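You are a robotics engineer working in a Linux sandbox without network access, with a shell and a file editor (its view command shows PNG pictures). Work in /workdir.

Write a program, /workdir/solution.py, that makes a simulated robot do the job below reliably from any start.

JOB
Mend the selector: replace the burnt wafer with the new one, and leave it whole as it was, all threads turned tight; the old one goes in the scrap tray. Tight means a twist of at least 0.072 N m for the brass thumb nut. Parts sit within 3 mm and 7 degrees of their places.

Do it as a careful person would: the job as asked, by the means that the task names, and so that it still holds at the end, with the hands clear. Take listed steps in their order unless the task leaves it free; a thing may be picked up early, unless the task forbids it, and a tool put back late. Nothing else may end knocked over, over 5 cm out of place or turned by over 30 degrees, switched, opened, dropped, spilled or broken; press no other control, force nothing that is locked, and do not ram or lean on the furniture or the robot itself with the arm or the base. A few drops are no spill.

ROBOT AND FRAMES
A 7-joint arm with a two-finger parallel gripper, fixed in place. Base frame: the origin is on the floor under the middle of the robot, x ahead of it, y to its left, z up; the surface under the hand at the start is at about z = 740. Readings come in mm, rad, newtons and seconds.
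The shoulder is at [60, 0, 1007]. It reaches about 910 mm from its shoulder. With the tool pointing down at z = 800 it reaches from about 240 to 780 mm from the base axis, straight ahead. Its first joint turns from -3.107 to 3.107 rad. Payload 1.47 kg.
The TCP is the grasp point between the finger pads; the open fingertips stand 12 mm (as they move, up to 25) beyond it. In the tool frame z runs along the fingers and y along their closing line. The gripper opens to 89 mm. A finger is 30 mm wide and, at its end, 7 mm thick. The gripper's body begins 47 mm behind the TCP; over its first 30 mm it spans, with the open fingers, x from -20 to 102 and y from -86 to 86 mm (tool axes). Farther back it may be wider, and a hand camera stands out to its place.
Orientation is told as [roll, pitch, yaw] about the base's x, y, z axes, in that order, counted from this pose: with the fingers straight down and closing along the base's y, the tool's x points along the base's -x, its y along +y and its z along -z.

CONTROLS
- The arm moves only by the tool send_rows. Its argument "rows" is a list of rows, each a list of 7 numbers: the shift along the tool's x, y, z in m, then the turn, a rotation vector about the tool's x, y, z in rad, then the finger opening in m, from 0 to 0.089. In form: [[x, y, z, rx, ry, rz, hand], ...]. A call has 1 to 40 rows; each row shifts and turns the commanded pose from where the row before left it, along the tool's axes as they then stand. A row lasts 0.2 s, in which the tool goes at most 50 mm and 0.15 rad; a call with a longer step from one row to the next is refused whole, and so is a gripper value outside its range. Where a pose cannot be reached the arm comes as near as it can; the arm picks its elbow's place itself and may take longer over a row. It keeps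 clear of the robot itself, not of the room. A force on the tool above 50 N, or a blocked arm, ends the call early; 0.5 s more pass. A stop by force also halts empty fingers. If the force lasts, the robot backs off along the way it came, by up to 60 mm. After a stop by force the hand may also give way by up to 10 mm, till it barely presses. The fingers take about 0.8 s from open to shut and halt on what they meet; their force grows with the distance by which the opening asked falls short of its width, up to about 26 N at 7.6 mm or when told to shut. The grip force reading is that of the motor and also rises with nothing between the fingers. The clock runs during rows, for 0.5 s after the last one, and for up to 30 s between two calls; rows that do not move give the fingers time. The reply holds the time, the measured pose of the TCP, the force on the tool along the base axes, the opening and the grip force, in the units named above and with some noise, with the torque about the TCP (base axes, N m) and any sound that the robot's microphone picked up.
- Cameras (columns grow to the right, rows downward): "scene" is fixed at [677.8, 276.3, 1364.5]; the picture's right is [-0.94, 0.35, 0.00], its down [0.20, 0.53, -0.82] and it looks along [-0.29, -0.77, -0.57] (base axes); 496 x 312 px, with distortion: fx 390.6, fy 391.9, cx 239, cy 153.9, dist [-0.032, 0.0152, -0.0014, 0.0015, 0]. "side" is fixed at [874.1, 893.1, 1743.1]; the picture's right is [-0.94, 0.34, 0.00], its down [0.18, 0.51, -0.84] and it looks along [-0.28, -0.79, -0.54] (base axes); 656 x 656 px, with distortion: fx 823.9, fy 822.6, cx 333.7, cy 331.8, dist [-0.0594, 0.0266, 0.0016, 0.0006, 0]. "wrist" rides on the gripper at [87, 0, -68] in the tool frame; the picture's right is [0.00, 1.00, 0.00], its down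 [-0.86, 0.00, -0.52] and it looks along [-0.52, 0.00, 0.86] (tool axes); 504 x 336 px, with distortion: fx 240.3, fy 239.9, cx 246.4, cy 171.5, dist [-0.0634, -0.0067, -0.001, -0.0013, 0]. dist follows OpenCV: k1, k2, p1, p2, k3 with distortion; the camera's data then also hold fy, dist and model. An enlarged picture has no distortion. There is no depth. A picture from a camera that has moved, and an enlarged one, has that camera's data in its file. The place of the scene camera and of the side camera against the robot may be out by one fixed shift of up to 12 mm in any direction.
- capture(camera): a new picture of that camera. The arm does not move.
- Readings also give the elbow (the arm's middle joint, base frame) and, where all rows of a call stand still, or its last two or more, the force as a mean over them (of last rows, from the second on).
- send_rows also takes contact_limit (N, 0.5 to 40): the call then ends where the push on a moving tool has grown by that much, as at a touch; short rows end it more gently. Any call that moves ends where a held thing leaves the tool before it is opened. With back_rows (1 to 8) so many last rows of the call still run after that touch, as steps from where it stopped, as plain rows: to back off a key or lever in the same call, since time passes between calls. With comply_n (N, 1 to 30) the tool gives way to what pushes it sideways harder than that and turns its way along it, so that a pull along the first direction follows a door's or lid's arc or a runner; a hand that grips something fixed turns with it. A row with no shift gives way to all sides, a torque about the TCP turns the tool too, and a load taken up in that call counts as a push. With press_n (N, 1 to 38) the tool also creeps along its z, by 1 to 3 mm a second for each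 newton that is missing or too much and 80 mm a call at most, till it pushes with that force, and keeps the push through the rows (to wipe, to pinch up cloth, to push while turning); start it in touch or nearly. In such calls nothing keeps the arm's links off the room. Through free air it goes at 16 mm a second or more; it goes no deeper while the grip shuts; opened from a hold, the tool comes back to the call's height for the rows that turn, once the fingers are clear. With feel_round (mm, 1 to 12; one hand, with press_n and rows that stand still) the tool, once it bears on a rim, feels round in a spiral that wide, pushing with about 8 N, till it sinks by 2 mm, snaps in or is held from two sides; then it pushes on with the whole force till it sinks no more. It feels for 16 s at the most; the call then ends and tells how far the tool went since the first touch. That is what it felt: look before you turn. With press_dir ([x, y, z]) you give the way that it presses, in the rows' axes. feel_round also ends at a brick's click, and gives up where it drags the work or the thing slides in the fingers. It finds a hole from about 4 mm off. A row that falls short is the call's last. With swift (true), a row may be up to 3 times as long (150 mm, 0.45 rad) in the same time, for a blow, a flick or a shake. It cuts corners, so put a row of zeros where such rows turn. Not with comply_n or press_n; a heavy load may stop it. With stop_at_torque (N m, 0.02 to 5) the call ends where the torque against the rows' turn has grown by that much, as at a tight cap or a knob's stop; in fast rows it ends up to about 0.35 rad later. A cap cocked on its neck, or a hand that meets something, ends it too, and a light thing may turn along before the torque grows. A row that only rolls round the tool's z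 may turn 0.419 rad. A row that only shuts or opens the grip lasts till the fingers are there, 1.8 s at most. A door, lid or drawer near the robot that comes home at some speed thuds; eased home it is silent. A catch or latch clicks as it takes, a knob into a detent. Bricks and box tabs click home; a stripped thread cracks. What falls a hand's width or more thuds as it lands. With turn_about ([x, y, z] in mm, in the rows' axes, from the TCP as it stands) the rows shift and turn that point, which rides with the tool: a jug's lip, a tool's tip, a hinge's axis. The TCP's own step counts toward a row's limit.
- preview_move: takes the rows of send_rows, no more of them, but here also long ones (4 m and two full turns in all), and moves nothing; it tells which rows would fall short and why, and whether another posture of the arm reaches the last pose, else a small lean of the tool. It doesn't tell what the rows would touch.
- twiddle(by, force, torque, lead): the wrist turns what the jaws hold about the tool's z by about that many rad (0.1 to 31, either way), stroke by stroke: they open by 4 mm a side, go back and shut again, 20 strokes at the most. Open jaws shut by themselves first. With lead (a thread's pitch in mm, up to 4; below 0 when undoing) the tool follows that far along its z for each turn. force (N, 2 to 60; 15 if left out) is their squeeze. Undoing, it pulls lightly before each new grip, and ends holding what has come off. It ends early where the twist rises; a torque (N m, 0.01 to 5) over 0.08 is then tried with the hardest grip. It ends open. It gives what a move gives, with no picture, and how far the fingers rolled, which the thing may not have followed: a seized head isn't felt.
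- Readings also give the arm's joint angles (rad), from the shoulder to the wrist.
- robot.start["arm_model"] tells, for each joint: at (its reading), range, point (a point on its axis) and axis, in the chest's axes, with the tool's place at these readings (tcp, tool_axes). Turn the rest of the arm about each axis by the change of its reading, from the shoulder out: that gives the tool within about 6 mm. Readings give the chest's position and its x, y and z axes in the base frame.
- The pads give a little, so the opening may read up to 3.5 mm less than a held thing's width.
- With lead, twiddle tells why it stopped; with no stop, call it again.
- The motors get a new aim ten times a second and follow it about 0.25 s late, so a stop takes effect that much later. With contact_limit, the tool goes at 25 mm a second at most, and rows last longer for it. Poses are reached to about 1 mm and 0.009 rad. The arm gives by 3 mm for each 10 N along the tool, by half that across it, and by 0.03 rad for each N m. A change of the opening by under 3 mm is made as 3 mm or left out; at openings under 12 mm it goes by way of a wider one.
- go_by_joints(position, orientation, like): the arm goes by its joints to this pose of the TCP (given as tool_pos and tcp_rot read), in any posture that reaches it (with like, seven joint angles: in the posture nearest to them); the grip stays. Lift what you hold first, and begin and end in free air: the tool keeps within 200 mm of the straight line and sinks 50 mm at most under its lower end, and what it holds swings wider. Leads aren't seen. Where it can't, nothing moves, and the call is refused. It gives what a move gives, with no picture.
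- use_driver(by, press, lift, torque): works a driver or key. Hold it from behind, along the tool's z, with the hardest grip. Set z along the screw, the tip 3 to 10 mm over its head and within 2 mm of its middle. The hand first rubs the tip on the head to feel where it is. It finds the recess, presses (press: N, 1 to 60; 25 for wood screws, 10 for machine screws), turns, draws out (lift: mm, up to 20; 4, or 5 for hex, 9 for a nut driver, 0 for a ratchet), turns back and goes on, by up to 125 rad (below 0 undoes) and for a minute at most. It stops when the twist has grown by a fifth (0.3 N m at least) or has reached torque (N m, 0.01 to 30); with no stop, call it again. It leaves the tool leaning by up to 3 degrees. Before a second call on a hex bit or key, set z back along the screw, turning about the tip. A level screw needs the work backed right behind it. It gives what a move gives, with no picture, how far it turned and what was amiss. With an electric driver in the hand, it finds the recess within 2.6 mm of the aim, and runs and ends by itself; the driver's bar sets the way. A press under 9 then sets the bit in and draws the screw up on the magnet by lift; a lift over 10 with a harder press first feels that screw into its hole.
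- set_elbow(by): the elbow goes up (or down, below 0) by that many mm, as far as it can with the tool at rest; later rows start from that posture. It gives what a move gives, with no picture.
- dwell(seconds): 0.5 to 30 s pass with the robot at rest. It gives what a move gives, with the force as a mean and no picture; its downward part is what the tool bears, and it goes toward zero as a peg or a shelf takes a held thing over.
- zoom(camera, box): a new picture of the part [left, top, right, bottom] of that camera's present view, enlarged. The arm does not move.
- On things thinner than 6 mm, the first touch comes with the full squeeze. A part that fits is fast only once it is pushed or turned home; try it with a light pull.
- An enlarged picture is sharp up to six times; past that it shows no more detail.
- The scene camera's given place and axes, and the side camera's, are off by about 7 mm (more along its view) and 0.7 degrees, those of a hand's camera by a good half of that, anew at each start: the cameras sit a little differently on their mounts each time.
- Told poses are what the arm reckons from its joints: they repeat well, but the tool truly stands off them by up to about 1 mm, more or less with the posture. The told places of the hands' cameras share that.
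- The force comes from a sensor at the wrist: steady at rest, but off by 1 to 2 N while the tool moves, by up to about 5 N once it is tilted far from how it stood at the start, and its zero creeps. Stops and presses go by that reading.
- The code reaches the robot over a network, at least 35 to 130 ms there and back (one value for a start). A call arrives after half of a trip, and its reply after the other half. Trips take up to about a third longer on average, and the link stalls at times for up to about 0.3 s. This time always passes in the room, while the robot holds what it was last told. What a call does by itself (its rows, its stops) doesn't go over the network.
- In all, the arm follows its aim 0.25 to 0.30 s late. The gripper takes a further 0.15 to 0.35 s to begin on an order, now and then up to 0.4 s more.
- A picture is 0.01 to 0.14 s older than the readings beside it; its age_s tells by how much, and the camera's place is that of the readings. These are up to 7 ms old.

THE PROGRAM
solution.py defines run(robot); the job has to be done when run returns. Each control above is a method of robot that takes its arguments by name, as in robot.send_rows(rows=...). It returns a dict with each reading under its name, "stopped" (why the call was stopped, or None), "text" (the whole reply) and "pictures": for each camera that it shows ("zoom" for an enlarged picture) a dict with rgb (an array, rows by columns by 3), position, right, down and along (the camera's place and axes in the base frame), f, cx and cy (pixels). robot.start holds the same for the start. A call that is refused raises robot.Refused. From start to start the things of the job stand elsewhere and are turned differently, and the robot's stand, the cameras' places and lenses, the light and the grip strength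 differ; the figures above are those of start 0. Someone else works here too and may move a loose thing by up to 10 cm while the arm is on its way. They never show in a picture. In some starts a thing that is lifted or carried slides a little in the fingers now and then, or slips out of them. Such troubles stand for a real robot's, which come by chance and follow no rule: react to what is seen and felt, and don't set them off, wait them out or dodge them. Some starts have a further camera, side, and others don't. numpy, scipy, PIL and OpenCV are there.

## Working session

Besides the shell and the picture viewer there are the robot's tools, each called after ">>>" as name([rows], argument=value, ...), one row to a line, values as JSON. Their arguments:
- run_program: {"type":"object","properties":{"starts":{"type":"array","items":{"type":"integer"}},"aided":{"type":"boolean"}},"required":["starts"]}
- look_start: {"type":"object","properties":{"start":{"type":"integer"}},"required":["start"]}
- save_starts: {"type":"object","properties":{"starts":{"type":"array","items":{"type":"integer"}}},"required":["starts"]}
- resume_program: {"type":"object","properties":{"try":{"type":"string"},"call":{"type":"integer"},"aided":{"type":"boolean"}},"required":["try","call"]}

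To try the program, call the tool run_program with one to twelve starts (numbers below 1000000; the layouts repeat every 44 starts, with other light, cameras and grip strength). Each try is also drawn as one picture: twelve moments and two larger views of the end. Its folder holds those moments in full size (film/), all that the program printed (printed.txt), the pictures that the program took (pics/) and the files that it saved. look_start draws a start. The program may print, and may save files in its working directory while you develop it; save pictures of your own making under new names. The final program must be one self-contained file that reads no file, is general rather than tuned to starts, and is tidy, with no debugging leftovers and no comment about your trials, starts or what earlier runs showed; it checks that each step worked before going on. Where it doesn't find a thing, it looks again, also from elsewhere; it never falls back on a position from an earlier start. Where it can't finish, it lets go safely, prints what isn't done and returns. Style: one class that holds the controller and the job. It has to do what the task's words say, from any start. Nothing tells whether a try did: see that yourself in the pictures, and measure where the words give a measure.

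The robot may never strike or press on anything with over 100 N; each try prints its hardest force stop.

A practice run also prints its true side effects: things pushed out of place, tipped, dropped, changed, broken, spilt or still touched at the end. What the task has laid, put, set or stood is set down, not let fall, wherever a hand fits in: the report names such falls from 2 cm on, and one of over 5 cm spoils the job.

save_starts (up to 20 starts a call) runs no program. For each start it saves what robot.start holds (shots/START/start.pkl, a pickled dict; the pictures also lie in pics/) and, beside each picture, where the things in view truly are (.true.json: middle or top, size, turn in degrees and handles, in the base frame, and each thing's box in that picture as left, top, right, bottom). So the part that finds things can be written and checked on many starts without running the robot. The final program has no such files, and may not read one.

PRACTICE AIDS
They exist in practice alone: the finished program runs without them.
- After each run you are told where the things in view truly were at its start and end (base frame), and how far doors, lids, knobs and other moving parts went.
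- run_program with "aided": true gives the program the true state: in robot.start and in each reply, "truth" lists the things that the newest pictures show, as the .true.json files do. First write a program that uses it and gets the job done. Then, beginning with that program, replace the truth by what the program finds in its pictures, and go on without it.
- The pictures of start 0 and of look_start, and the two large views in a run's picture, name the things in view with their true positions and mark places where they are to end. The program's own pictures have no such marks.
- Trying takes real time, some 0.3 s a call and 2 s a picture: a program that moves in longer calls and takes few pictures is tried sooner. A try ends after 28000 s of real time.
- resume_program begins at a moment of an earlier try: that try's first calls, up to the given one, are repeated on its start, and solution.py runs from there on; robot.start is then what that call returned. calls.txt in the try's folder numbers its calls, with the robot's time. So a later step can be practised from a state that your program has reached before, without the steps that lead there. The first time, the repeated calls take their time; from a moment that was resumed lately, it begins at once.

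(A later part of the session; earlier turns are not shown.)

```bash
cd /workdir; python3 - <<'E'
import json,glob
for s in (15,47,34):
    th={}
    for f in glob.glob(f'shots/{s}/pics/*.true.json'):
        for t in json.load(open(f))['things']:
            t.pop('box',None)
            th[(t['name'],tuple(t.get('centre',t.get('top'))))]=t
    for k in sorted(th): print(s,th[k])
E
python3 - <<'E'
from PIL import Image
ims=[Image.open(f'/workdir/shots/{s}/pics/000_wrist.png') for s in (5,15,16,35,34,22)]
W=Image.new('RGB',(504*2,336*3))
for i,im in enumerate(ims): W.paste(im,((i%2)*504,(i//2)*336))
W.save('/workdir/m1.png')
ims=[Image.open(f'/workdir/shots/{s}/pics/000_scene.png') for s in (5,15,16,35,34,22)]
print([i.size for i in ims])
W=Image.new('RGB',(504*2,336*3))
for i,im in enumerate(ims): W.paste(im,((i%2)*504,(i//2)*336))
W.save('/workdir/m2.png')
E
```

```text
15 {'name': 'brass thumb nut', 'centre': [384.0, -500.0, 852.0], 'size': [18.0, 18.0, 14.0], 'yaw': -135.0, 'tilt': 0, 'foot_top_z': [845.0, 859.0]}
15 {'name': 'brass thumb nut', 'centre': [429.0, -455.0, 852.0], 'size': [18.0, 18.0, 14.0], 'yaw': -135.0, 'tilt': 0, 'foot_top_z': [845.0, 859.0]}
15 {'name': 'burnt wafer', 'centre': [406.0, -477.0, 819.0], 'size': [80.0, 50.0, 6.0], 'yaw': -135.0, 'tilt': 0, 'foot_top_z': [816.0, 822.0]}
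15 {'name': 'green wafer', 'centre': [406.0, -477.0, 795.0], 'size': [80.0, 50.0, 6.0], 'yaw': -135.0, 'tilt': 0, 'foot_top_z': [792.0, 798.0]}
15 {'name': 'new wafer', 'centre': [146.0, -535.0, 765.0], 'size': [80.0, 50.0, 6.0], 'yaw': -134.0, 'tilt': 0, 'foot_top_z': [762.0, 768.0]}
15 {'name': 'scale plate', 'centre': [406.0, -477.0, 842.0], 'size': [92.0, 52.0, 5.0], 'yaw': -135.0, 'tilt': 0, 'foot_top_z': [840.0, 845.0]}
15 {'name': 'scrap', 'top': [507.0, -295.0, 744.0], 'size': [124.0, 144.0], 'yaw': -132.0}
15 {'name': 'scrap tray', 'centre': [507.0, -295.0, 752.0], 'size': [130.0, 150.0, 25.0], 'yaw': -132.0, 'tilt': 0, 'foot_top_z': [740.0, 765.0]}
15 {'name': 'selector base', 'centre': [406.0, -477.0, 800.0], 'size': [150.0, 110.0, 121.0], 'yaw': -135.0, 'tilt': 0, 'foot_top_z': [740.0, 861.0]}
15 {'name': 'selector knob', 'centre': [406.0, -477.0, 858.0], 'size': [27.0, 27.0, 20.0], 'yaw': -135.0, 'tilt': 0, 'foot_top_z': [848.0, 868.0]}
15 {'name': 'switch spacer', 'centre': [384.0, -500.0, 783.0], 'size': [12.0, 12.0, 18.0], 'yaw': -135.0, 'tilt': 0, 'foot_top_z': [774.0, 792.0]}
15 {'name': 'switch spacer', 'centre': [384.0, -500.0, 807.0], 'size': [12.0, 12.0, 18.0], 'yaw': -135.0, 'tilt': 0, 'foot_top_z': [798.0, 816.0]}
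15 {'name': 'switch spacer', 'centre': [384.0, -500.0, 831.0], 'size': [12.0, 12.0, 18.0], 'yaw': -135.0, 'tilt': 0, 'foot_top_z': [822.0, 840.0]}
15 {'name': 'switch spacer', 'centre': [429.0, -455.0, 783.0], 'size': [12.0, 12.0, 18.0], 'yaw': -135.0, 'tilt': 0, 'foot_top_z': [774.0, 792.0]}
15 {'name': 'switch spacer', 'centre': [429.0, -455.0, 807.0], 'size': [12.0, 12.0, 18.0], 'yaw': -135.0, 'tilt': 0, 'foot_top_z': [798.0, 816.0]}
15 {'name': 'switch spacer', 'centre': [429.0, -455.0, 831.0], 'size': [12.0, 12.0, 18.0], 'yaw': -135.0, 'tilt': 0, 'foot_top_z': [822.0, 840.0]}
47 {'name': 'brass thumb nut', 'centre': [455.0, -500.0, 852.0], 'size': [18.0, 18.0, 14.0], 'yaw': -135.0, 'tilt': 0, 'foot_top_z': [845.0, 859.0]}
47 {'name': 'brass thumb nut', 'centre': [500.0, -455.0, 852.0], 'size': [18.0, 18.0, 14.0], 'yaw': -135.0, 'tilt': 0, 'foot_top_z': [845.0, 859.0]}
47 {'name': 'burnt wafer', 'centre': [477.0, -477.0, 819.0], 'size': [80.0, 50.0, 6.0], 'yaw': -135.0, 'tilt': 0, 'foot_top_z': [816.0, 822.0]}
47 {'name': 'green wafer', 'centre': [477.0, -477.0, 795.0], 'size': [80.0, 50.0, 6.0], 'yaw': -135.0, 'tilt': 0, 'foot_top_z': [792.0, 798.0]}
47 {'name': 'new wafer', 'centre': [230.0, -551.0, 765.0], 'size': [80.0, 50.0, 6.0], 'yaw': -147.0, 'tilt': 0, 'foot_top_z': [762.0, 768.0]}
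47 {'name': 'scale plate', 'centre': [477.0, -477.0, 842.0], 'size': [92.0, 52.0, 5.0], 'yaw': -135.0, 'tilt': 0, 'foot_top_z': [840.0, 845.0]}
47 {'name': 'scrap', 'top': [625.0, -352.0, 744.0], 'size': [124.0, 144.0], 'yaw': -99.0}
47 {'name': 'scrap tray', 'centre': [625.0, -352.0, 752.0], 'size': [130.0, 150.0, 25.0], 'yaw': -99.0, 'tilt': 0, 'foot_top_z': [740.0, 765.0]}
47 {'name': 'selector base', 'centre': [477.0, -477.0, 800.0], 'size': [150.0, 110.0, 121.0], 'yaw': -135.0, 'tilt': 0, 'foot_top_z': [740.0, 861.0]}
47 {'name': 'selector knob', 'centre': [477.0, -477.0, 858.0], 'size': [27.0, 27.0, 20.0], 'yaw': -135.0, 'tilt': 0, 'foot_top_z': [848.0, 868.0]}
47 {'name': 'switch spacer', 'centre': [455.0, -500.0, 783.0], 'size': [12.0, 12.0, 18.0], 'yaw': -135.0, 'tilt': 0, 'foot_top_z': [774.0, 792.0]}
47 {'name': 'switch spacer', 'centre': [455.0, -500.0, 807.0], 'size': [12.0, 12.0, 18.0], 'yaw': -135.0, 'tilt': 0, 'foot_top_z': [798.0, 816.0]}
47 {'name': 'switch spacer', 'centre': [455.0, -500.0, 831.0], 'size': [12.0, 12.0, 18.0], 'yaw': -135.0, 'tilt': 0, 'foot_top_z': [822.0, 840.0]}
47 {'name': 'switch spacer', 'centre': [500.0, -455.0, 783.0], 'size': [12.0, 12.0, 18.0], 'yaw': -135.0, 'tilt': 0, 'foot_top_z': [774.0, 792.0]}
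47 {'name': 'switch spacer', 'centre': [500.0, -455.0, 807.0], 'size': [12.0, 12.0, 18.0], 'yaw': -135.0, 'tilt': 0, 'foot_top_z': [798.0, 816.0]}
47 {'name': 'switch spacer', 'centre': [500.0, -455.0, 831.0], 'size': [12.0, 12.0, 18.0], 'yaw': -135.0, 'tilt': 0, 'foot_top_z': [822.0, 840.0]}
34 {'name': 'brass thumb nut', 'centre': [575.0, -32.0, 852.0], 'size': [18.0, 18.0, 14.0], 'yaw': -90.0, 'tilt': 0, 'foot_top_z': [845.0, 859.0]}
34 {'name': 'brass thumb nut', 'centre': [575.0, 32.0, 852.0], 'size': [18.0, 18.0, 14.0], 'yaw': -90.0, 'tilt': 0, 'foot_top_z': [845.0, 859.0]}
34 {'name': 'burnt wafer', 'centre': [575.0, 0.0, 819.0], 'size': [80.0, 50.0, 6.0], 'yaw': -90.0, 'tilt': 0, 'foot_top_z': [816.0, 822.0]}
34 {'name': 'green wafer', 'centre': [575.0, 0.0, 795.0], 'size': [80.0, 50.0, 6.0], 'yaw': -90.0, 'tilt': 0, 'foot_top_z': [792.0, 798.0]}
34 {'name': 'new wafer', 'centre': [501.0, -270.0, 765.0], 'size': [80.0, 50.0, 6.0], 'yaw': -76.0, 'tilt': 0, 'foot_top_z': [762.0, 768.0]}
34 {'name': 'scale plate', 'centre': [575.0, 0.0, 842.0], 'size': [92.0, 52.0, 5.0], 'yaw': -90.0, 'tilt': 0, 'foot_top_z': [840.0, 845.0]}
34 {'name': 'scrap', 'top': [662.0, 219.0, 744.0], 'size': [124.0, 144.0], 'yaw': -71.0}
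34 {'name': 'selector base', 'centre': [575.0, 0.0, 800.0], 'size': [150.0, 110.0, 121.0], 'yaw': -90.0, 'tilt': 0, 'foot_top_z': [740.0, 861.0]}
34 {'name': 'selector knob', 'centre': [575.0, 0.0, 858.0], 'size': [27.0, 27.0, 20.0], 'yaw': -90.0, 'tilt': 0, 'foot_top_z': [848.0, 868.0]}
34 {'name': 'switch spacer', 'centre': [575.0, -32.0, 783.0], 'size': [12.0, 12.0, 18.0], 'yaw': -90.0, 'tilt': 0, 'foot_top_z': [774.0, 792.0]}
34 {'name': 'switch spacer', 'centre': [575.0, -32.0, 807.0], 'size': [12.0, 12.0, 18.0], 'yaw': -90.0, 'tilt': 0, 'foot_top_z': [798.0, 816.0]}
34 {'name': 'switch spacer', 'centre': [575.0, 32.0, 783.0], 'size': [12.0, 12.0, 18.0], 'yaw': -90.0, 'tilt': 0, 'foot_top_z': [774.0, 792.0]}
34 {'name': 'switch spacer', 'centre': [575.0, 32.0, 807.0], 'size': [12.0, 12.0, 18.0], 'yaw': -90.0, 'tilt': 0, 'foot_top_z': [798.0, 816.0]}
[(496, 312), (496, 312), (496, 312), (496, 312), (496, 312), (496, 312)]
```

View /workdir/m1.png

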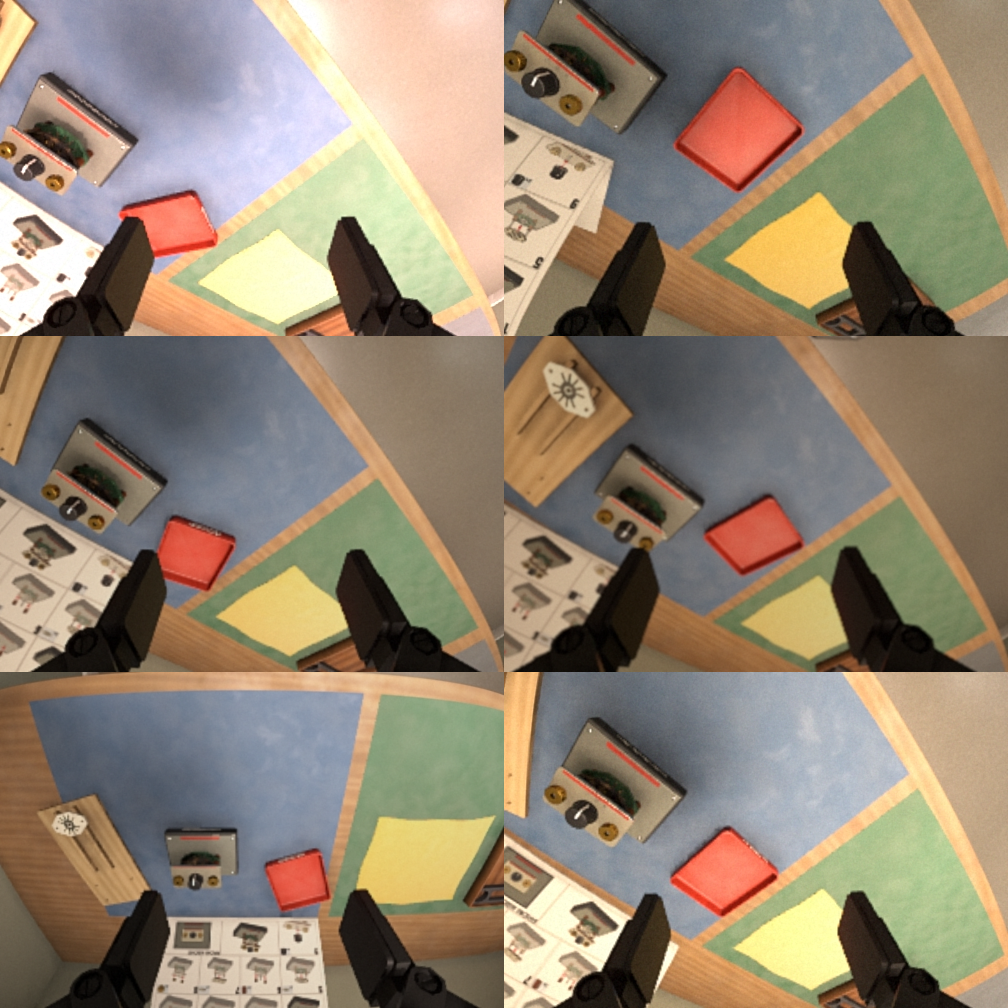

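View /workdir/m2.png

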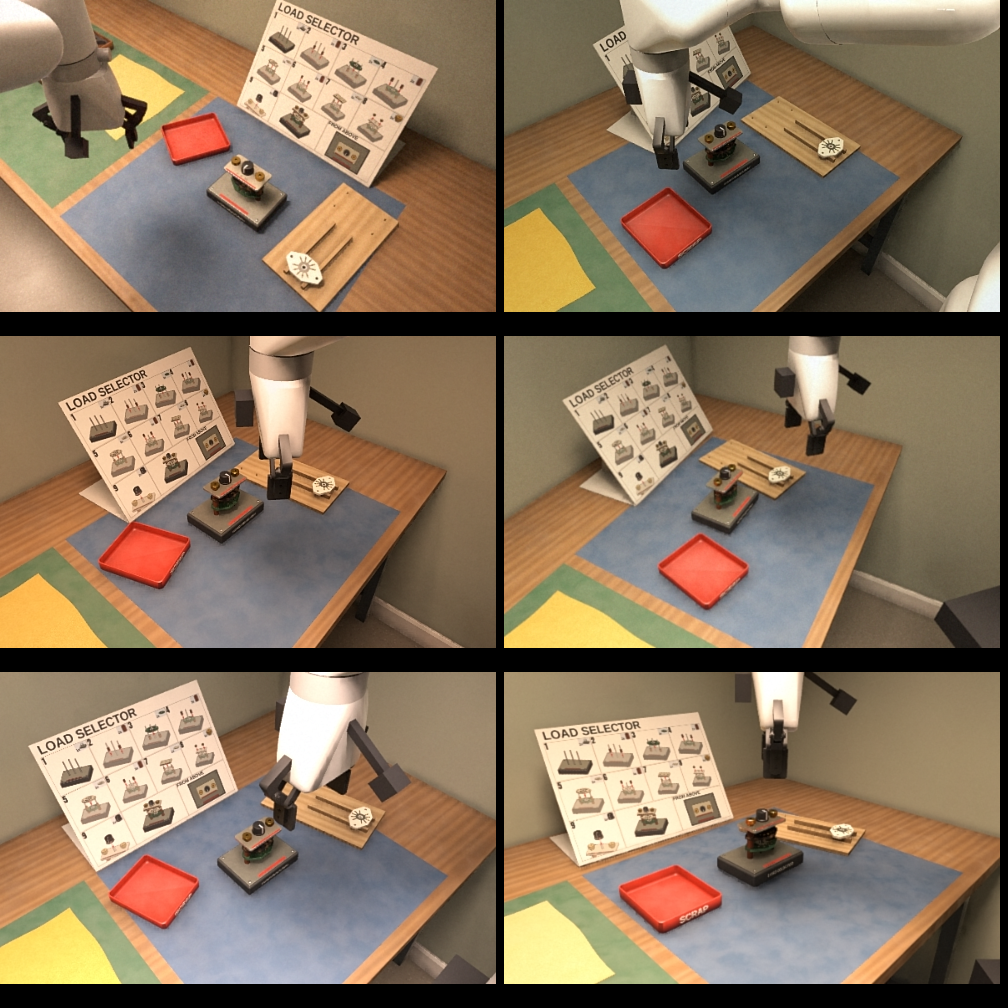

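```bash
cd /workdir; cat > lib.py <<'E'
import numpy as np, math
from scipy.spatial.transform import Rotation as Rot
R0=np.diag([-1.,1.,-1.])
def rot_of(rpy): return Rot.from_euler('xyz',rpy).as_matrix()@R0
def down(yaw,pitch=0.): return Rot.from_euler('z',yaw).as_matrix()@Rot.from_euler('y',pitch).as_matrix()@R0
class B:
    def __init__(s,robot):
        s.r=robot; s.take(robot.start); s.hand=0.089
    def take(s,o):
        s.o=o; s.p=np.array(o['tool_pos'],float); s.R=rot_of(o['tcp_rot']); return o
    def rows(s,p,R,hand,step=40,rstep=0.14,p0=None,Rs=None):
        p0=s.p if p0 is None else p0; Rs=s.R if Rs is None else Rs
        d=np.array(p,float)-p0; rv=Rot.from_matrix(Rs.T@R).as_rotvec()
        n=max(1,math.ceil(np.linalg.norm(d)/step),math.ceil(np.linalg.norm(rv)/rstep))
        out=[];Rc=Rs
        for i in range(n):
            out.append([*(Rc.T@d/n/1000),*(rv/n),hand]); Rc=Rc@Rot.from_rotvec(rv/n).as_matrix()
        return [[float(v) for v in r] for r in out]
    def go(s,p,R=None,hand=None,step=40,rstep=0.14,**kw):
        R=s.R if R is None else R
        if hand is not None: s.hand=hand
        rows=s.rows(p,R,s.hand,step,rstep)
        for i in range(0,len(rows),40):
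            o=s.take(s.r.send_rows(rows=rows[i:i+40],**kw))
            if o['stopped']: break
        return o
    def grip(s,w):
        s.hand=w; return s.take(s.r.send_rows(rows=[[0,0,0,0,0,0,w]]))
    def brief(s,t=''):
        o=s.o; print(t,'t',o['clock'],'p',o['tool_pos'],'r',o['tcp_rot'],'F',o['ft_force'],'M',o['moment'],'op',o['opening'],o['grip_force'],'stop',o['stopped'])
def truth(o,name): return [t for t in o['truth'] if t['name']==name]
E
cat > body.py <<'E'
def run(robot):
    b=B(robot)
    print(robot.start.get('truth'))
    c=np.array([477.3,-477.3,850]); yaw=math.radians(-45)
    f=np.array([math.cos(yaw),math.sin(yaw),0]); l=np.array([-f[1],f[0],0])
    o=b.go(c+[0,0,150]-60*f,down(yaw)); print(o['text']); print(o.keys(), o['pictures'].keys())
    robot.capture(camera='wrist')
    b.go(c+[0,0,150]+20*f,down(yaw,-0.5)); b.brief()
    robot.capture(camera='wrist')
    robot.zoom(camera='wrist',box=[126,40,378,208])
    b.go(c+[0,0,70]+20*f,down(yaw)); b.brief()
    robot.capture(camera='wrist')
    robot.zoom(camera='wrist',box=[168,60,336,172])
    b.go(c+[0,0,70]-80*f,down(yaw)); b.brief()
    b.go(c+[0,0,-10]-80*f,down(yaw,-0.5)); b.brief()
    robot.capture(camera='wrist')
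    robot.zoom(camera='wrist',box=[126,100,378,268])
    b.go(c+[0,0,100]-80*f,down(yaw)); b.brief()
    b.go([269,-551,900],down(yaw)); b.brief()
    b.go([269,-551,830],down(yaw)); b.brief()
    robot.capture(camera='wrist')
    robot.zoom(camera='wrist',box=[168,80,336,192])
    robot.zoom(camera='side',box=[90,160,290,360])
    robot.zoom(camera='side',box=[240,270,350,380])
    robot.zoom(camera='scene',box=[170,115,250,195])
E
cat lib.py body.py > solution.py
```

```text
(no output)
```

>>> run_program(starts=[0], aided=true)

```text
start 0: the program ran to its end; ended at 13 s after 20 calls; force stops 0; side effects: none; picture: runs/004_start0/film.png
truly, at the start (base frame, mm): switch spacer middle [500.0, -455.0, 783.0], turned -135.0 degrees; switch spacer middle [500.0, -455.0, 807.0], turned -135.0 degrees; switch spacer middle [500.0, -455.0, 831.0], turned -135.0 degrees; green wafer middle [477.0, -477.0, 795.0], turned -135.0 degrees; new wafer middle [269.0, -551.0, 765.0], turned -136.0 degrees; scale plate middle [477.0, -477.0, 842.0], turned -135.0 degrees; brass thumb nut middle [500.0, -455.0, 852.0], turned -135.0 degrees; brass thumb nut middle [455.0, -500.0, 852.0], turned -135.0 degrees; selector knob middle [477.0, -477.0, 858.0], turned -135.0 degrees; burnt wafer middle [477.0, -477.0, 819.0], turned -135.0 degrees; scrap top [684.0, -359.0, 744.0], turned -155.0 degrees; parking board middle [339.0, -622.0, 751.0], turned -136.0 degrees
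truly, at the end (base frame, mm): switch spacer middle [500.0, -455.0, 783.0], turned -135.0 degrees; switch spacer middle [455.0, -500.0, 783.0], turned -135.0 degrees; switch spacer middle [500.0, -455.0, 807.0], turned -135.0 degrees; switch spacer middle [455.0, -500.0, 807.0], turned -135.0 degrees; switch spacer middle [500.0, -455.0, 831.0], turned -135.0 degrees; switch spacer middle [455.0, -500.0, 831.0], turned -135.0 degrees; green wafer middle [477.0, -477.0, 795.0], turned -135.0 degrees; new wafer middle [269.0, -551.0, 765.0], turned -136.0 degrees; scale plate middle [477.0, -477.0, 842.0], turned -135.0 degrees; brass thumb nut middle [500.0, -455.0, 852.0], turned -135.0 degrees; brass thumb nut middle [455.0, -500.0, 852.0], turned -135.0 degrees; selector knob middle [477.0, -477.0, 858.0], turned -135.0 degrees; burnt wafer middle [477.0, -477.0, 819.0], turned -135.0 degrees; scrap top [684.0, -359.0, 744.0], turned -155.0 degrees; parking board middle [339.0, -622.0, 751.0], turned -136.0 degrees; selector base middle [477.0, -477.0, 800.0], turned -135.0 degrees
 [762.0, 768.0]}, {'name': 'scale plate', 'centre': [477.0, -477.0, 842.0], 'size': [92.0, 52.0, 5.0], 'yaw': -135.0, 'tilt': 0, 'foot_top_z': [840.0, 845.0]}, {'name': 'brass thumb nut', 'centre': [500.0, -455.0, 852.0], 'size': [18.0, 18.0, 14.0], 'yaw': -135.0, 'tilt': 0, 'foot_top_z': [845.0, 859.0]}, {'name': 'brass thumb nut', 'centre': [455.0, -500.0, 852.0], 'size': [18.0, 18.0, 14.0], 'yaw': -135.0, 'tilt': 0, 'foot_top_z': [845.0, 859.0]}, {'name': 'selector knob', 'centre': [477.0, -477.0, 858.0], 'size': [27.0, 27.0, 20.0], 'yaw': -135.0, 'tilt': 0, 'foot_top_z': [848.0, 868.0]}, {'name': 'burnt wafer', 'centre': [477.0, -477.0, 819.0], 'size': [80.0, 50.0, 6.0], 'yaw': -135.0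, 'tilt': 0, 'foot_top_z': [816.0, 822.0]}, {'name': 'scrap', 'top': [684.0, -359.0, 744.0], 'size': [124.0, 144.0], 'yaw': -155.0}, {'name': 'parking board', 'centre': [339.0, -622.0, 751.0], 'size': [150.0, 280.0, 22.0], 'yaw': -136.0, 'tilt': 0, 'foot_top_z': [740.0, 762.0]}]
clock: 2.6
tool_pos: [436.0, -434.4, 999.7]
tcp_rot: [0.0, -0.002, -0.786]
ft_force: [0.3, 0.4, -0.4]
moment: [-0.06, 0.03, 0.01]
opening: 88.9
grip_force: 0.0
joint angles: [-0.82, 0.342, -0.045, 1.506, 0.016, 1.293, 3.058]
elbow: [159.2, -110.1, 1265.1]
joints allow a turn about the tool's z of: [0.0, -6.283]
chest position: [0.2, -0.0, 1007.1]
chest axes: [[1.0, 0.0001, -0.0001], [-0.0001, 1.0, 0.0], [0.0001, 0.0, 1.0]]
dict_keys(['stopped', 'text', 'clock', 'tool_pos', 'tcp_rot', 'ft_force', 'moment', 'opening', 'grip_force', 'joint angles', 'elbow', "joints allow a turn about the tool's z of", 'chest position', 'chest axes', 'truth', 'pictures']) dict_keys([])
 t 4.0 p [491.3, -491.1, 999.6] r [-0.003, -0.494, -0.784] F [0.6, 0.0, -0.2] M [-0.03, 0.02, 0.0] op 88.9 0.1 stop None
 t 5.7 p [490.9, -492.1, 920.7] r [-0.002, -0.005, -0.785] F [-0.1, 0.2, -0.1] M [-0.03, -0.02, 0.01] op 88.9 0.0 stop None
 t 7.1 p [421.1, -420.4, 920.1] r [0.007, -0.004, -0.785] F [-0.1, 0.0, 0.2] M [0.0, -0.02, 0.0] op 88.9 0.0 stop None
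 t 8.6 p [419.6, -421.0, 840.3] r [-0.005, -0.494, -0.78] F [-0.2, -0.5, 0.3] M [0.06, -0.07, 0.06] op 88.9 0.0 stop None
 t 10.1 p [421.1, -420.5, 949.1] r [-0.001, -0.002, -0.785] F [0.2, 0.5, -0.4] M [-0.06, 0.03, 0.0] op 88.9 0.1 stop None
 t 11.9 p [268.4, -550.5, 899.8] r [0.007, 0.002, -0.787] F [0.1, -0.1, 0.1] M [0.01, 0.02, 0.01] op 88.9 0.0 stop None
 t 13.0 p [268.2, -551.0, 830.0] r [-0.002, 0.003, -0.789] F [0.1, -0.3, 0.1] M [0.05, 0.02, 0.01] op 88.9 0.0 stop None
```

```bash
cd /workdir; ls -R runs/004_start0; cat runs/004_start0/calls.txt; python3 - <<'E'
from PIL import Image
import glob
for f in sorted(glob.glob('/workdir/runs/004_start0/pics/*.png')): print(f,Image.open(f).size)
E
```

```text
runs/004_start0:
calls.txt
film
film.png
pics
printed.txt
solution.py

runs/004_start0/film:
00_0s.png
01_0s.png
02_6s.png
03_6s.png
04_6s.png
05_6s.png
06_12s.png
07_12s.png
08_12s.png
09_12s.png
10_13s.png
11_13s.png

runs/004_start0/pics:
000_scene.json
000_scene.png
000_side.json
000_side.png
000_wrist.json
000_wrist.png
002_wrist.json
002_wrist.png
004_wrist.json
004_wrist.png
005_zoom.json
005_zoom.png
008_wrist.json
008_wrist.png
009_zoom.json
009_zoom.png
012_wrist.json
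012_wrist.png
013_zoom.json
013_zoom.png
018_wrist.json
018_wrist.png
019_zoom.json
019_zoom.png
020_zoom.json
020_zoom.png
021_zoom.json
021_zoom.png
022_zoom.json
022_zoom.png
1 2.6 s send_rows
2 2.6 s capture
3 4.0 s send_rows
4 4.1 s capture
5 4.1 s zoom
6 5.7 s send_rows
7 5.7 s capture
8 5.8 s zoom
9 7.1 s send_rows
10 8.6 s send_rows
11 8.7 s capture
12 8.7 s zoom
13 10.1 s send_rows
14 11.9 s send_rows
15 13.0 s send_rows
16 13.1 s capture
17 13.1 s zoom
18 13.2 s zoom
19 13.2 s zoom
20 13.3 s zoom
/workdir/runs/004_start0/pics/000_scene.png (496, 312)
/workdir/runs/004_start0/pics/000_side.png (656, 656)
/workdir/runs/004_start0/pics/000_wrist.png (504, 336)
/workdir/runs/004_start0/pics/002_wrist.png (504, 336)
/workdir/runs/004_start0/pics/004_wrist.png (504, 336)
/workdir/runs/004_start0/pics/005_zoom.png (504, 332)
/workdir/runs/004_start0/pics/008_wrist.png (504, 336)
/workdir/runs/004_start0/pics/009_zoom.png (504, 332)
/workdir/runs/004_start0/pics/012_wrist.png (504, 336)
/workdir/runs/004_start0/pics/013_zoom.png (504, 332)
/workdir/runs/004_start0/pics/018_wrist.png (504, 336)
/workdir/runs/004_start0/pics/019_zoom.png (504, 332)
/workdir/runs/004_start0/pics/020_zoom.png (656, 656)
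/workdir/runs/004_start0/pics/021_zoom.png (656, 656)
/workdir/runs/004_start0/pics/022_zoom.png (496, 312)
```

View /workdir/runs/004_start0/film.png

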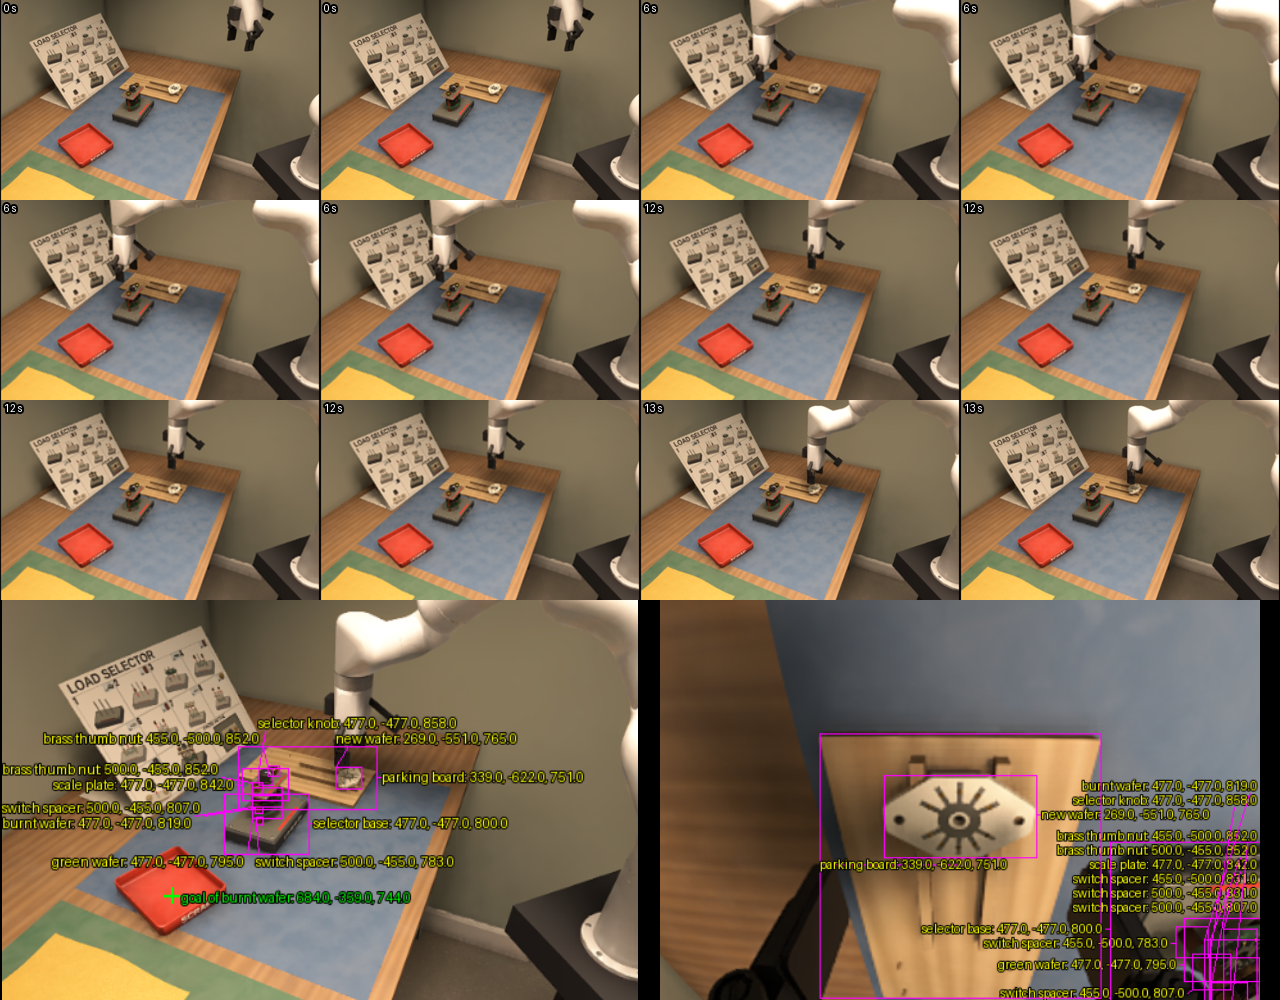

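```bash
cd /workdir; cat > mont.py <<'E'
import sys
from PIL import Image, ImageDraw
out=sys.argv[1]; cols=int(sys.argv[2]); fs=sys.argv[3:]
ims=[Image.open(f).convert('RGB') for f in fs]
w=max(i.size[0] for i in ims);h=max(i.size[1] for i in ims)
W=Image.new('RGB',(w*cols,h*((len(ims)+cols-1)//cols)))
for k,(f,im) in enumerate(zip(fs,ims)):
    ImageDraw.Draw(im).text((2,2),f[-28:],fill=(255,255,0))
    W.paste(im,((k%cols)*w,(k//cols)*h))
W.save(out)
E
cd runs/004_start0/pics; python3 /workdir/mont.py /workdir/m1.png 2 004_wrist.png 005_zoom.png 008_wrist.png 009_zoom.png 012_wrist.png 013_zoom.png 018_wrist.png 019_zoom.png;  python3 /workdir/mont.py /workdir/m2.png 2 020_zoom.png 021_zoom.png; cat 009_zoom.json 008_wrist.json
```

```text
{"position": [429.9, -431.1, 988.9], "right": [0.7075, 0.7067, -0.0011], "down": [0.6033, -0.6033, 0.5217], "along": [0.368, -0.3698, -0.8531], "f": 693.2, "cx": 234.6, "cy": 330.1, "age_s": 0.033}{"position": [429.9, -431.1, 988.9], "right": [0.7076, 0.7066, -0.0011], "down": [0.6033, -0.6033, 0.5217], "along": [0.368, -0.3698, -0.8532], "f": 240.3, "cx": 246.4, "cy": 171.5, "fy": 239.9, "dist": [-0.0634, -0.0067, -0.001, -0.0013, 0], "model": "radial", "age_s": 0.049}
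```

View /workdir/m1.png

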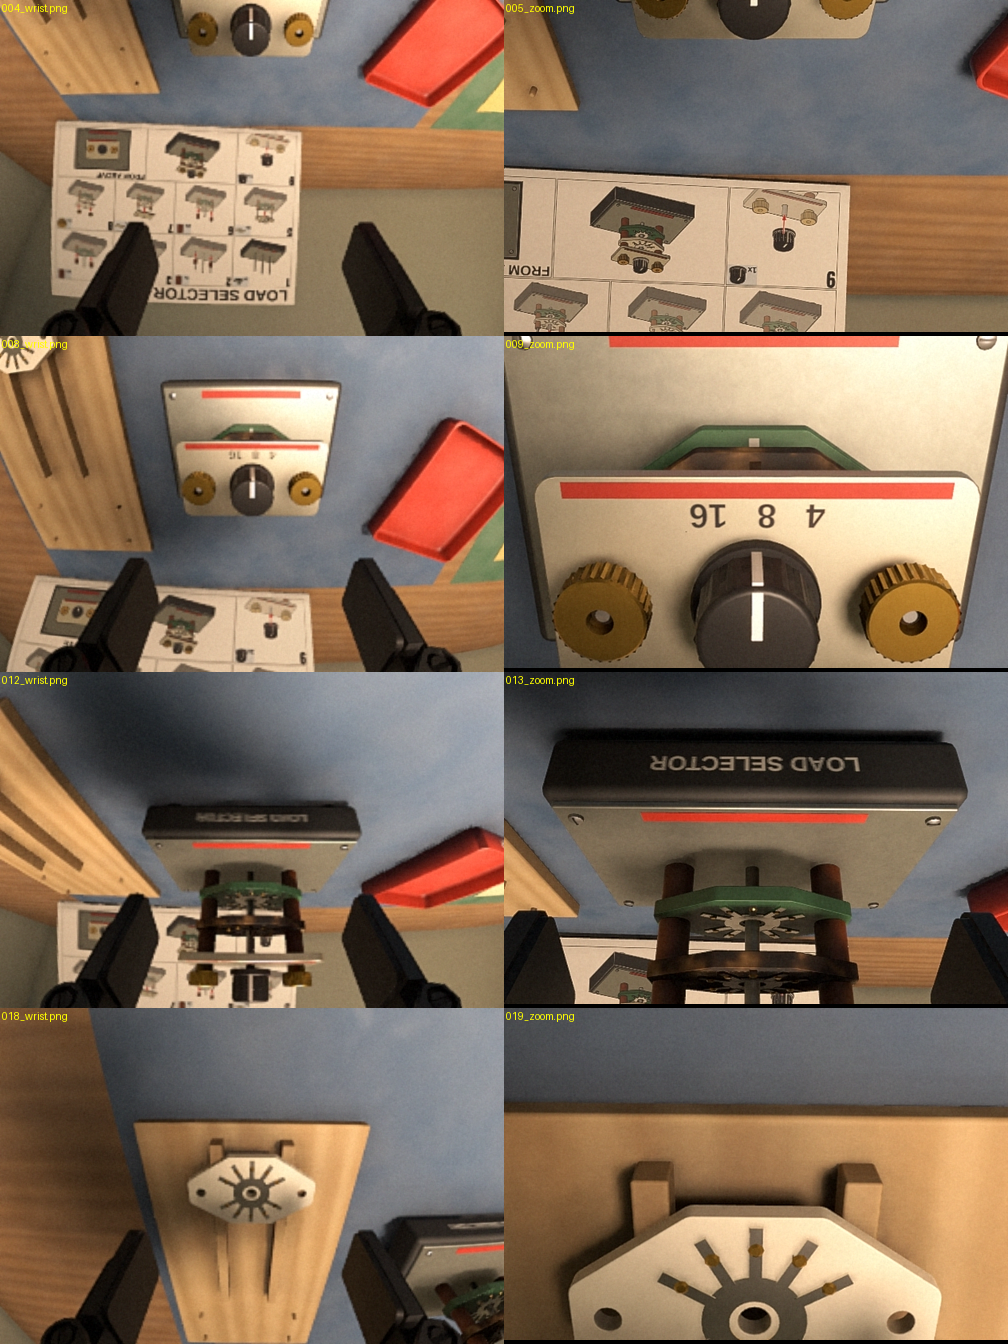

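View /workdir/m2.png

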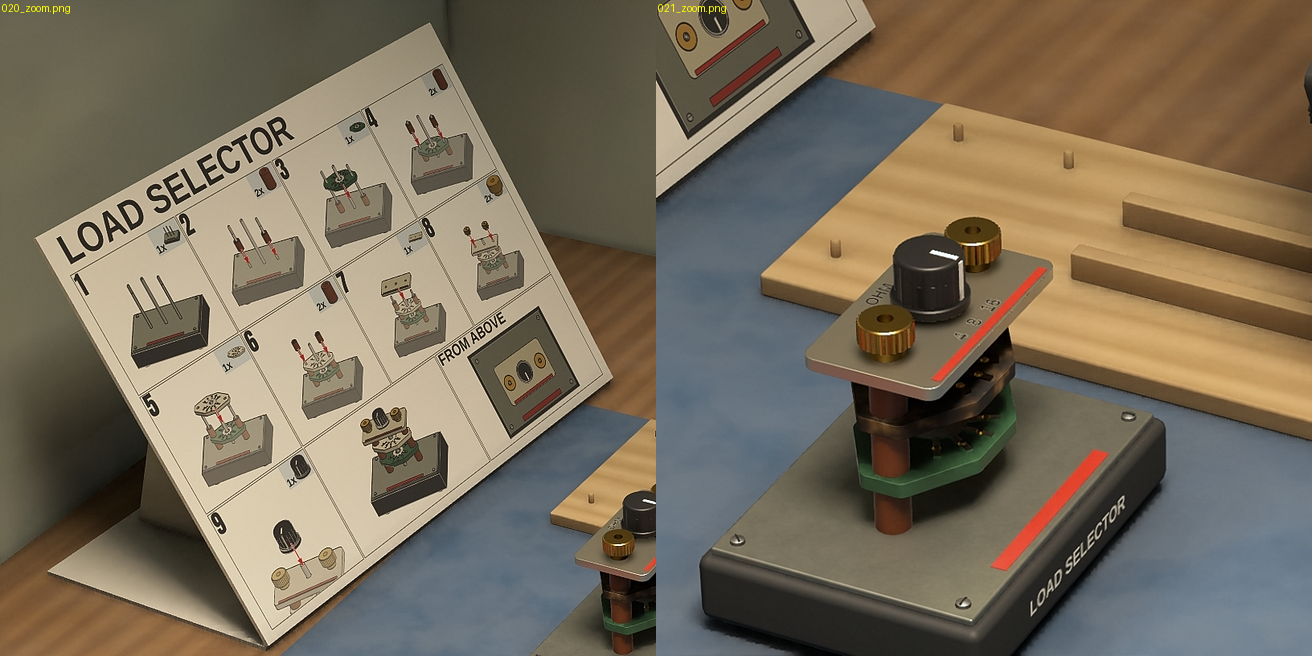

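```bash
cd /workdir; cat >> lib.py <<'E'
import cv2
def project(c,P):
    P=np.atleast_2d(np.array(P,float))-c['position']
    z=P@c['along']; x=P@c['right']/z; y=P@c['down']/z
    if 'dist' in c:
        k1,k2,p1,p2,k3=c['dist']; r2=x*x+y*y; g=1+k1*r2+k2*r2*r2+k3*r2**3
        x,y=x*g+2*p1*x*y+p2*(r2+2*x*x), y*g+p1*(r2+2*y*y)+2*p2*x*y
    return np.stack([c['cx']+c['f']*x,c['cy']+c.get('fy',c['f'])*y],1)
def zoom_at(robot,c,cam,P,k):
    u,v=project(c,P)[0]; h,w=c['rgb'].shape[:2]
    hw,hh=w/k/2,h/k/2
    u=min(max(u,hw),w-hw); v=min(max(v,hh),h-hh)
    return robot.zoom(camera=cam,box=[int(round(t)) for t in (u-hw,v-hh,u+hw,v+hh)])['pictures']['zoom']
E
cat > body.py <<'E'
def run(robot):
    b=B(robot)
    c=np.array([477.3,-477.3,850]); yaw=math.radians(-45)
    f=np.array([math.cos(yaw),math.sin(yaw),0]); l=np.array([-f[1],f[0],0])
    b.go(c+[0,0,150]+40*f,down(yaw,-0.5)); b.brief()
    w=robot.capture(camera='wrist')['pictures']['wrist']
    for u in (50,130,210):
        for v in (110,170,230):
            robot.zoom(camera='wrist',box=[u,v,u+100,v+67])
    b.go(c+[0,0,150]-40*f,down(yaw)); b.brief()
    n=np.array([269,-551,768])
    b.go(n+[0,0,150],down(yaw)); b.brief()
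    b.go(n+[0,0,50]+60*f,down(yaw)); b.brief()
    w=robot.capture(camera='wrist')['pictures']['wrist']
    zoom_at(robot,w,'wrist',n,2.5)
    zoom_at(robot,w,'wrist',n,6)
    b.go(n+[0,0,100]+220*f,down(yaw)); b.brief()
    w=robot.capture(camera='wrist')['pictures']['wrist']
    zoom_at(robot,w,'wrist',n+200*f,2)
    b.go(n+[0,0,200],down(yaw)); b.brief()
    b.go(n+[0,0,250]-100*f,down(yaw)); b.brief()
    w=robot.capture(camera='side')['pictures']['side']
    zoom_at(robot,w,'side',[339,-622,751],4)
    zoom_at(robot,w,'side',n,10)
E
cat lib.py body.py > solution.py
```

```text
(no output)
```

>>> run_program(starts=[0], aided=true)

```text
start 0: the program ran to its end; ended at 13 s after 25 calls; force stops 0; side effects: none; picture: runs/005_start0/film.png
truly, at the start (base frame, mm): switch spacer middle [500.0, -455.0, 783.0], turned -135.0 degrees; switch spacer middle [500.0, -455.0, 807.0], turned -135.0 degrees; switch spacer middle [500.0, -455.0, 831.0], turned -135.0 degrees; green wafer middle [477.0, -477.0, 795.0], turned -135.0 degrees; new wafer middle [269.0, -551.0, 765.0], turned -136.0 degrees; scale plate middle [477.0, -477.0, 842.0], turned -135.0 degrees; brass thumb nut middle [500.0, -455.0, 852.0], turned -135.0 degrees; brass thumb nut middle [455.0, -500.0, 852.0], turned -135.0 degrees; selector knob middle [477.0, -477.0, 858.0], turned -135.0 degrees; burnt wafer middle [477.0, -477.0, 819.0], turned -135.0 degrees; scrap top [684.0, -359.0, 744.0], turned -155.0 degrees; parking board middle [339.0, -622.0, 751.0], turned -136.0 degrees
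truly, at the end (base frame, mm): switch spacer middle [500.0, -455.0, 783.0], turned -135.0 degrees; switch spacer middle [500.0, -455.0, 807.0], turned -135.0 degrees; switch spacer middle [500.0, -455.0, 831.0], turned -135.0 degrees; green wafer middle [477.0, -477.0, 795.0], turned -135.0 degrees; new wafer middle [269.0, -551.0, 765.0], turned -136.0 degrees; scale plate middle [477.0, -477.0, 842.0], turned -135.0 degrees; brass thumb nut middle [500.0, -455.0, 852.0], turned -135.0 degrees; brass thumb nut middle [455.0, -500.0, 852.0], turned -135.0 degrees; selector knob middle [477.0, -477.0, 858.0], turned -135.0 degrees; burnt wafer middle [477.0, -477.0, 819.0], turned -135.0 degrees; scrap top [684.0, -359.0, 744.0], turned -155.0 degrees; parking board middle [339.0, -622.0, 751.0], turned -136.0 degrees; selector base middle [477.0, -477.0, 800.0], turned -135.0 degrees
 t 3.0 p [506.2, -505.7, 1000.1] r [-0.002, -0.499, -0.784] F [0.3, 0.1, -0.3] M [-0.06, -0.04, 0.0] op 88.9 0.0 stop None
 t 4.8 p [448.5, -447.8, 999.9] r [0.002, -0.002, -0.784] F [0.6, -0.3, -0.4] M [0.05, 0.09, 0.01] op 88.9 0.1 stop None
 t 6.6 p [269.6, -551.5, 918.2] r [0.005, 0.0, -0.781] F [0.1, 0.1, 0.0] M [-0.01, 0.01, 0.01] op 88.9 0.0 stop None
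 t 7.8 p [310.1, -594.1, 817.0] r [-0.003, 0.003, -0.793] F [0.3, 0.1, -0.2] M [-0.02, 0.04, 0.0] op 88.9 0.1 stop None
 t 9.3 p [368.5, -650.5, 844.3] r [-0.004, -0.002, -0.784] F [0.1, -0.4, 0.0] M [0.05, 0.02, 0.01] op 88.9 0.0 stop None
 t 11.2 p [269.3, -550.5, 968.2] r [-0.005, -0.003, -0.784] F [0.2, 0.1, 0.8] M [-0.01, 0.04, 0.0] op 88.9 0.0 stop None
 t 12.5 p [197.9, -479.8, 1018.3] r [0.003, 0.002, -0.793] F [0.5, 0.0, 0.1] M [0.0, 0.07, 0.01] op 88.9 0.1 stop None
```

```bash
cd /workdir/runs/005_start0/pics; ls; python3 - <<'E'
from PIL import Image
import glob
fs=sorted(glob.glob('*zoom.png'))
W=Image.new('RGB',(504*3,336*3))
for k,f in enumerate(fs[:9]):
    W.paste(Image.open(f),((k//3)*504,(k%3)*336))
W.rotate(180).save('/workdir/m1.png')
import os
os.system('python3 /workdir/mont.py /workdir/m2.png 2 '+' '.join(fs[9:]))
E
```

```text
000_scene.json
000_scene.png
000_side.json
000_side.png
000_wrist.json
000_wrist.png
002_wrist.json
002_wrist.png
003_zoom.json
003_zoom.png
004_zoom.json
004_zoom.png
005_zoom.json
005_zoom.png
006_zoom.json
006_zoom.png
007_zoom.json
007_zoom.png
008_zoom.json
008_zoom.png
009_zoom.json
009_zoom.png
010_zoom.json
010_zoom.png
011_zoom.json
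011_zoom.png
016_wrist.json
016_wrist.png
017_zoom.json
017_zoom.png
018_zoom.json
018_zoom.png
020_wrist.json
020_wrist.png
021_zoom.json
021_zoom.png
025_side.json
025_side.png
026_zoom.json
026_zoom.png
027_zoom.json
027_zoom.png
```

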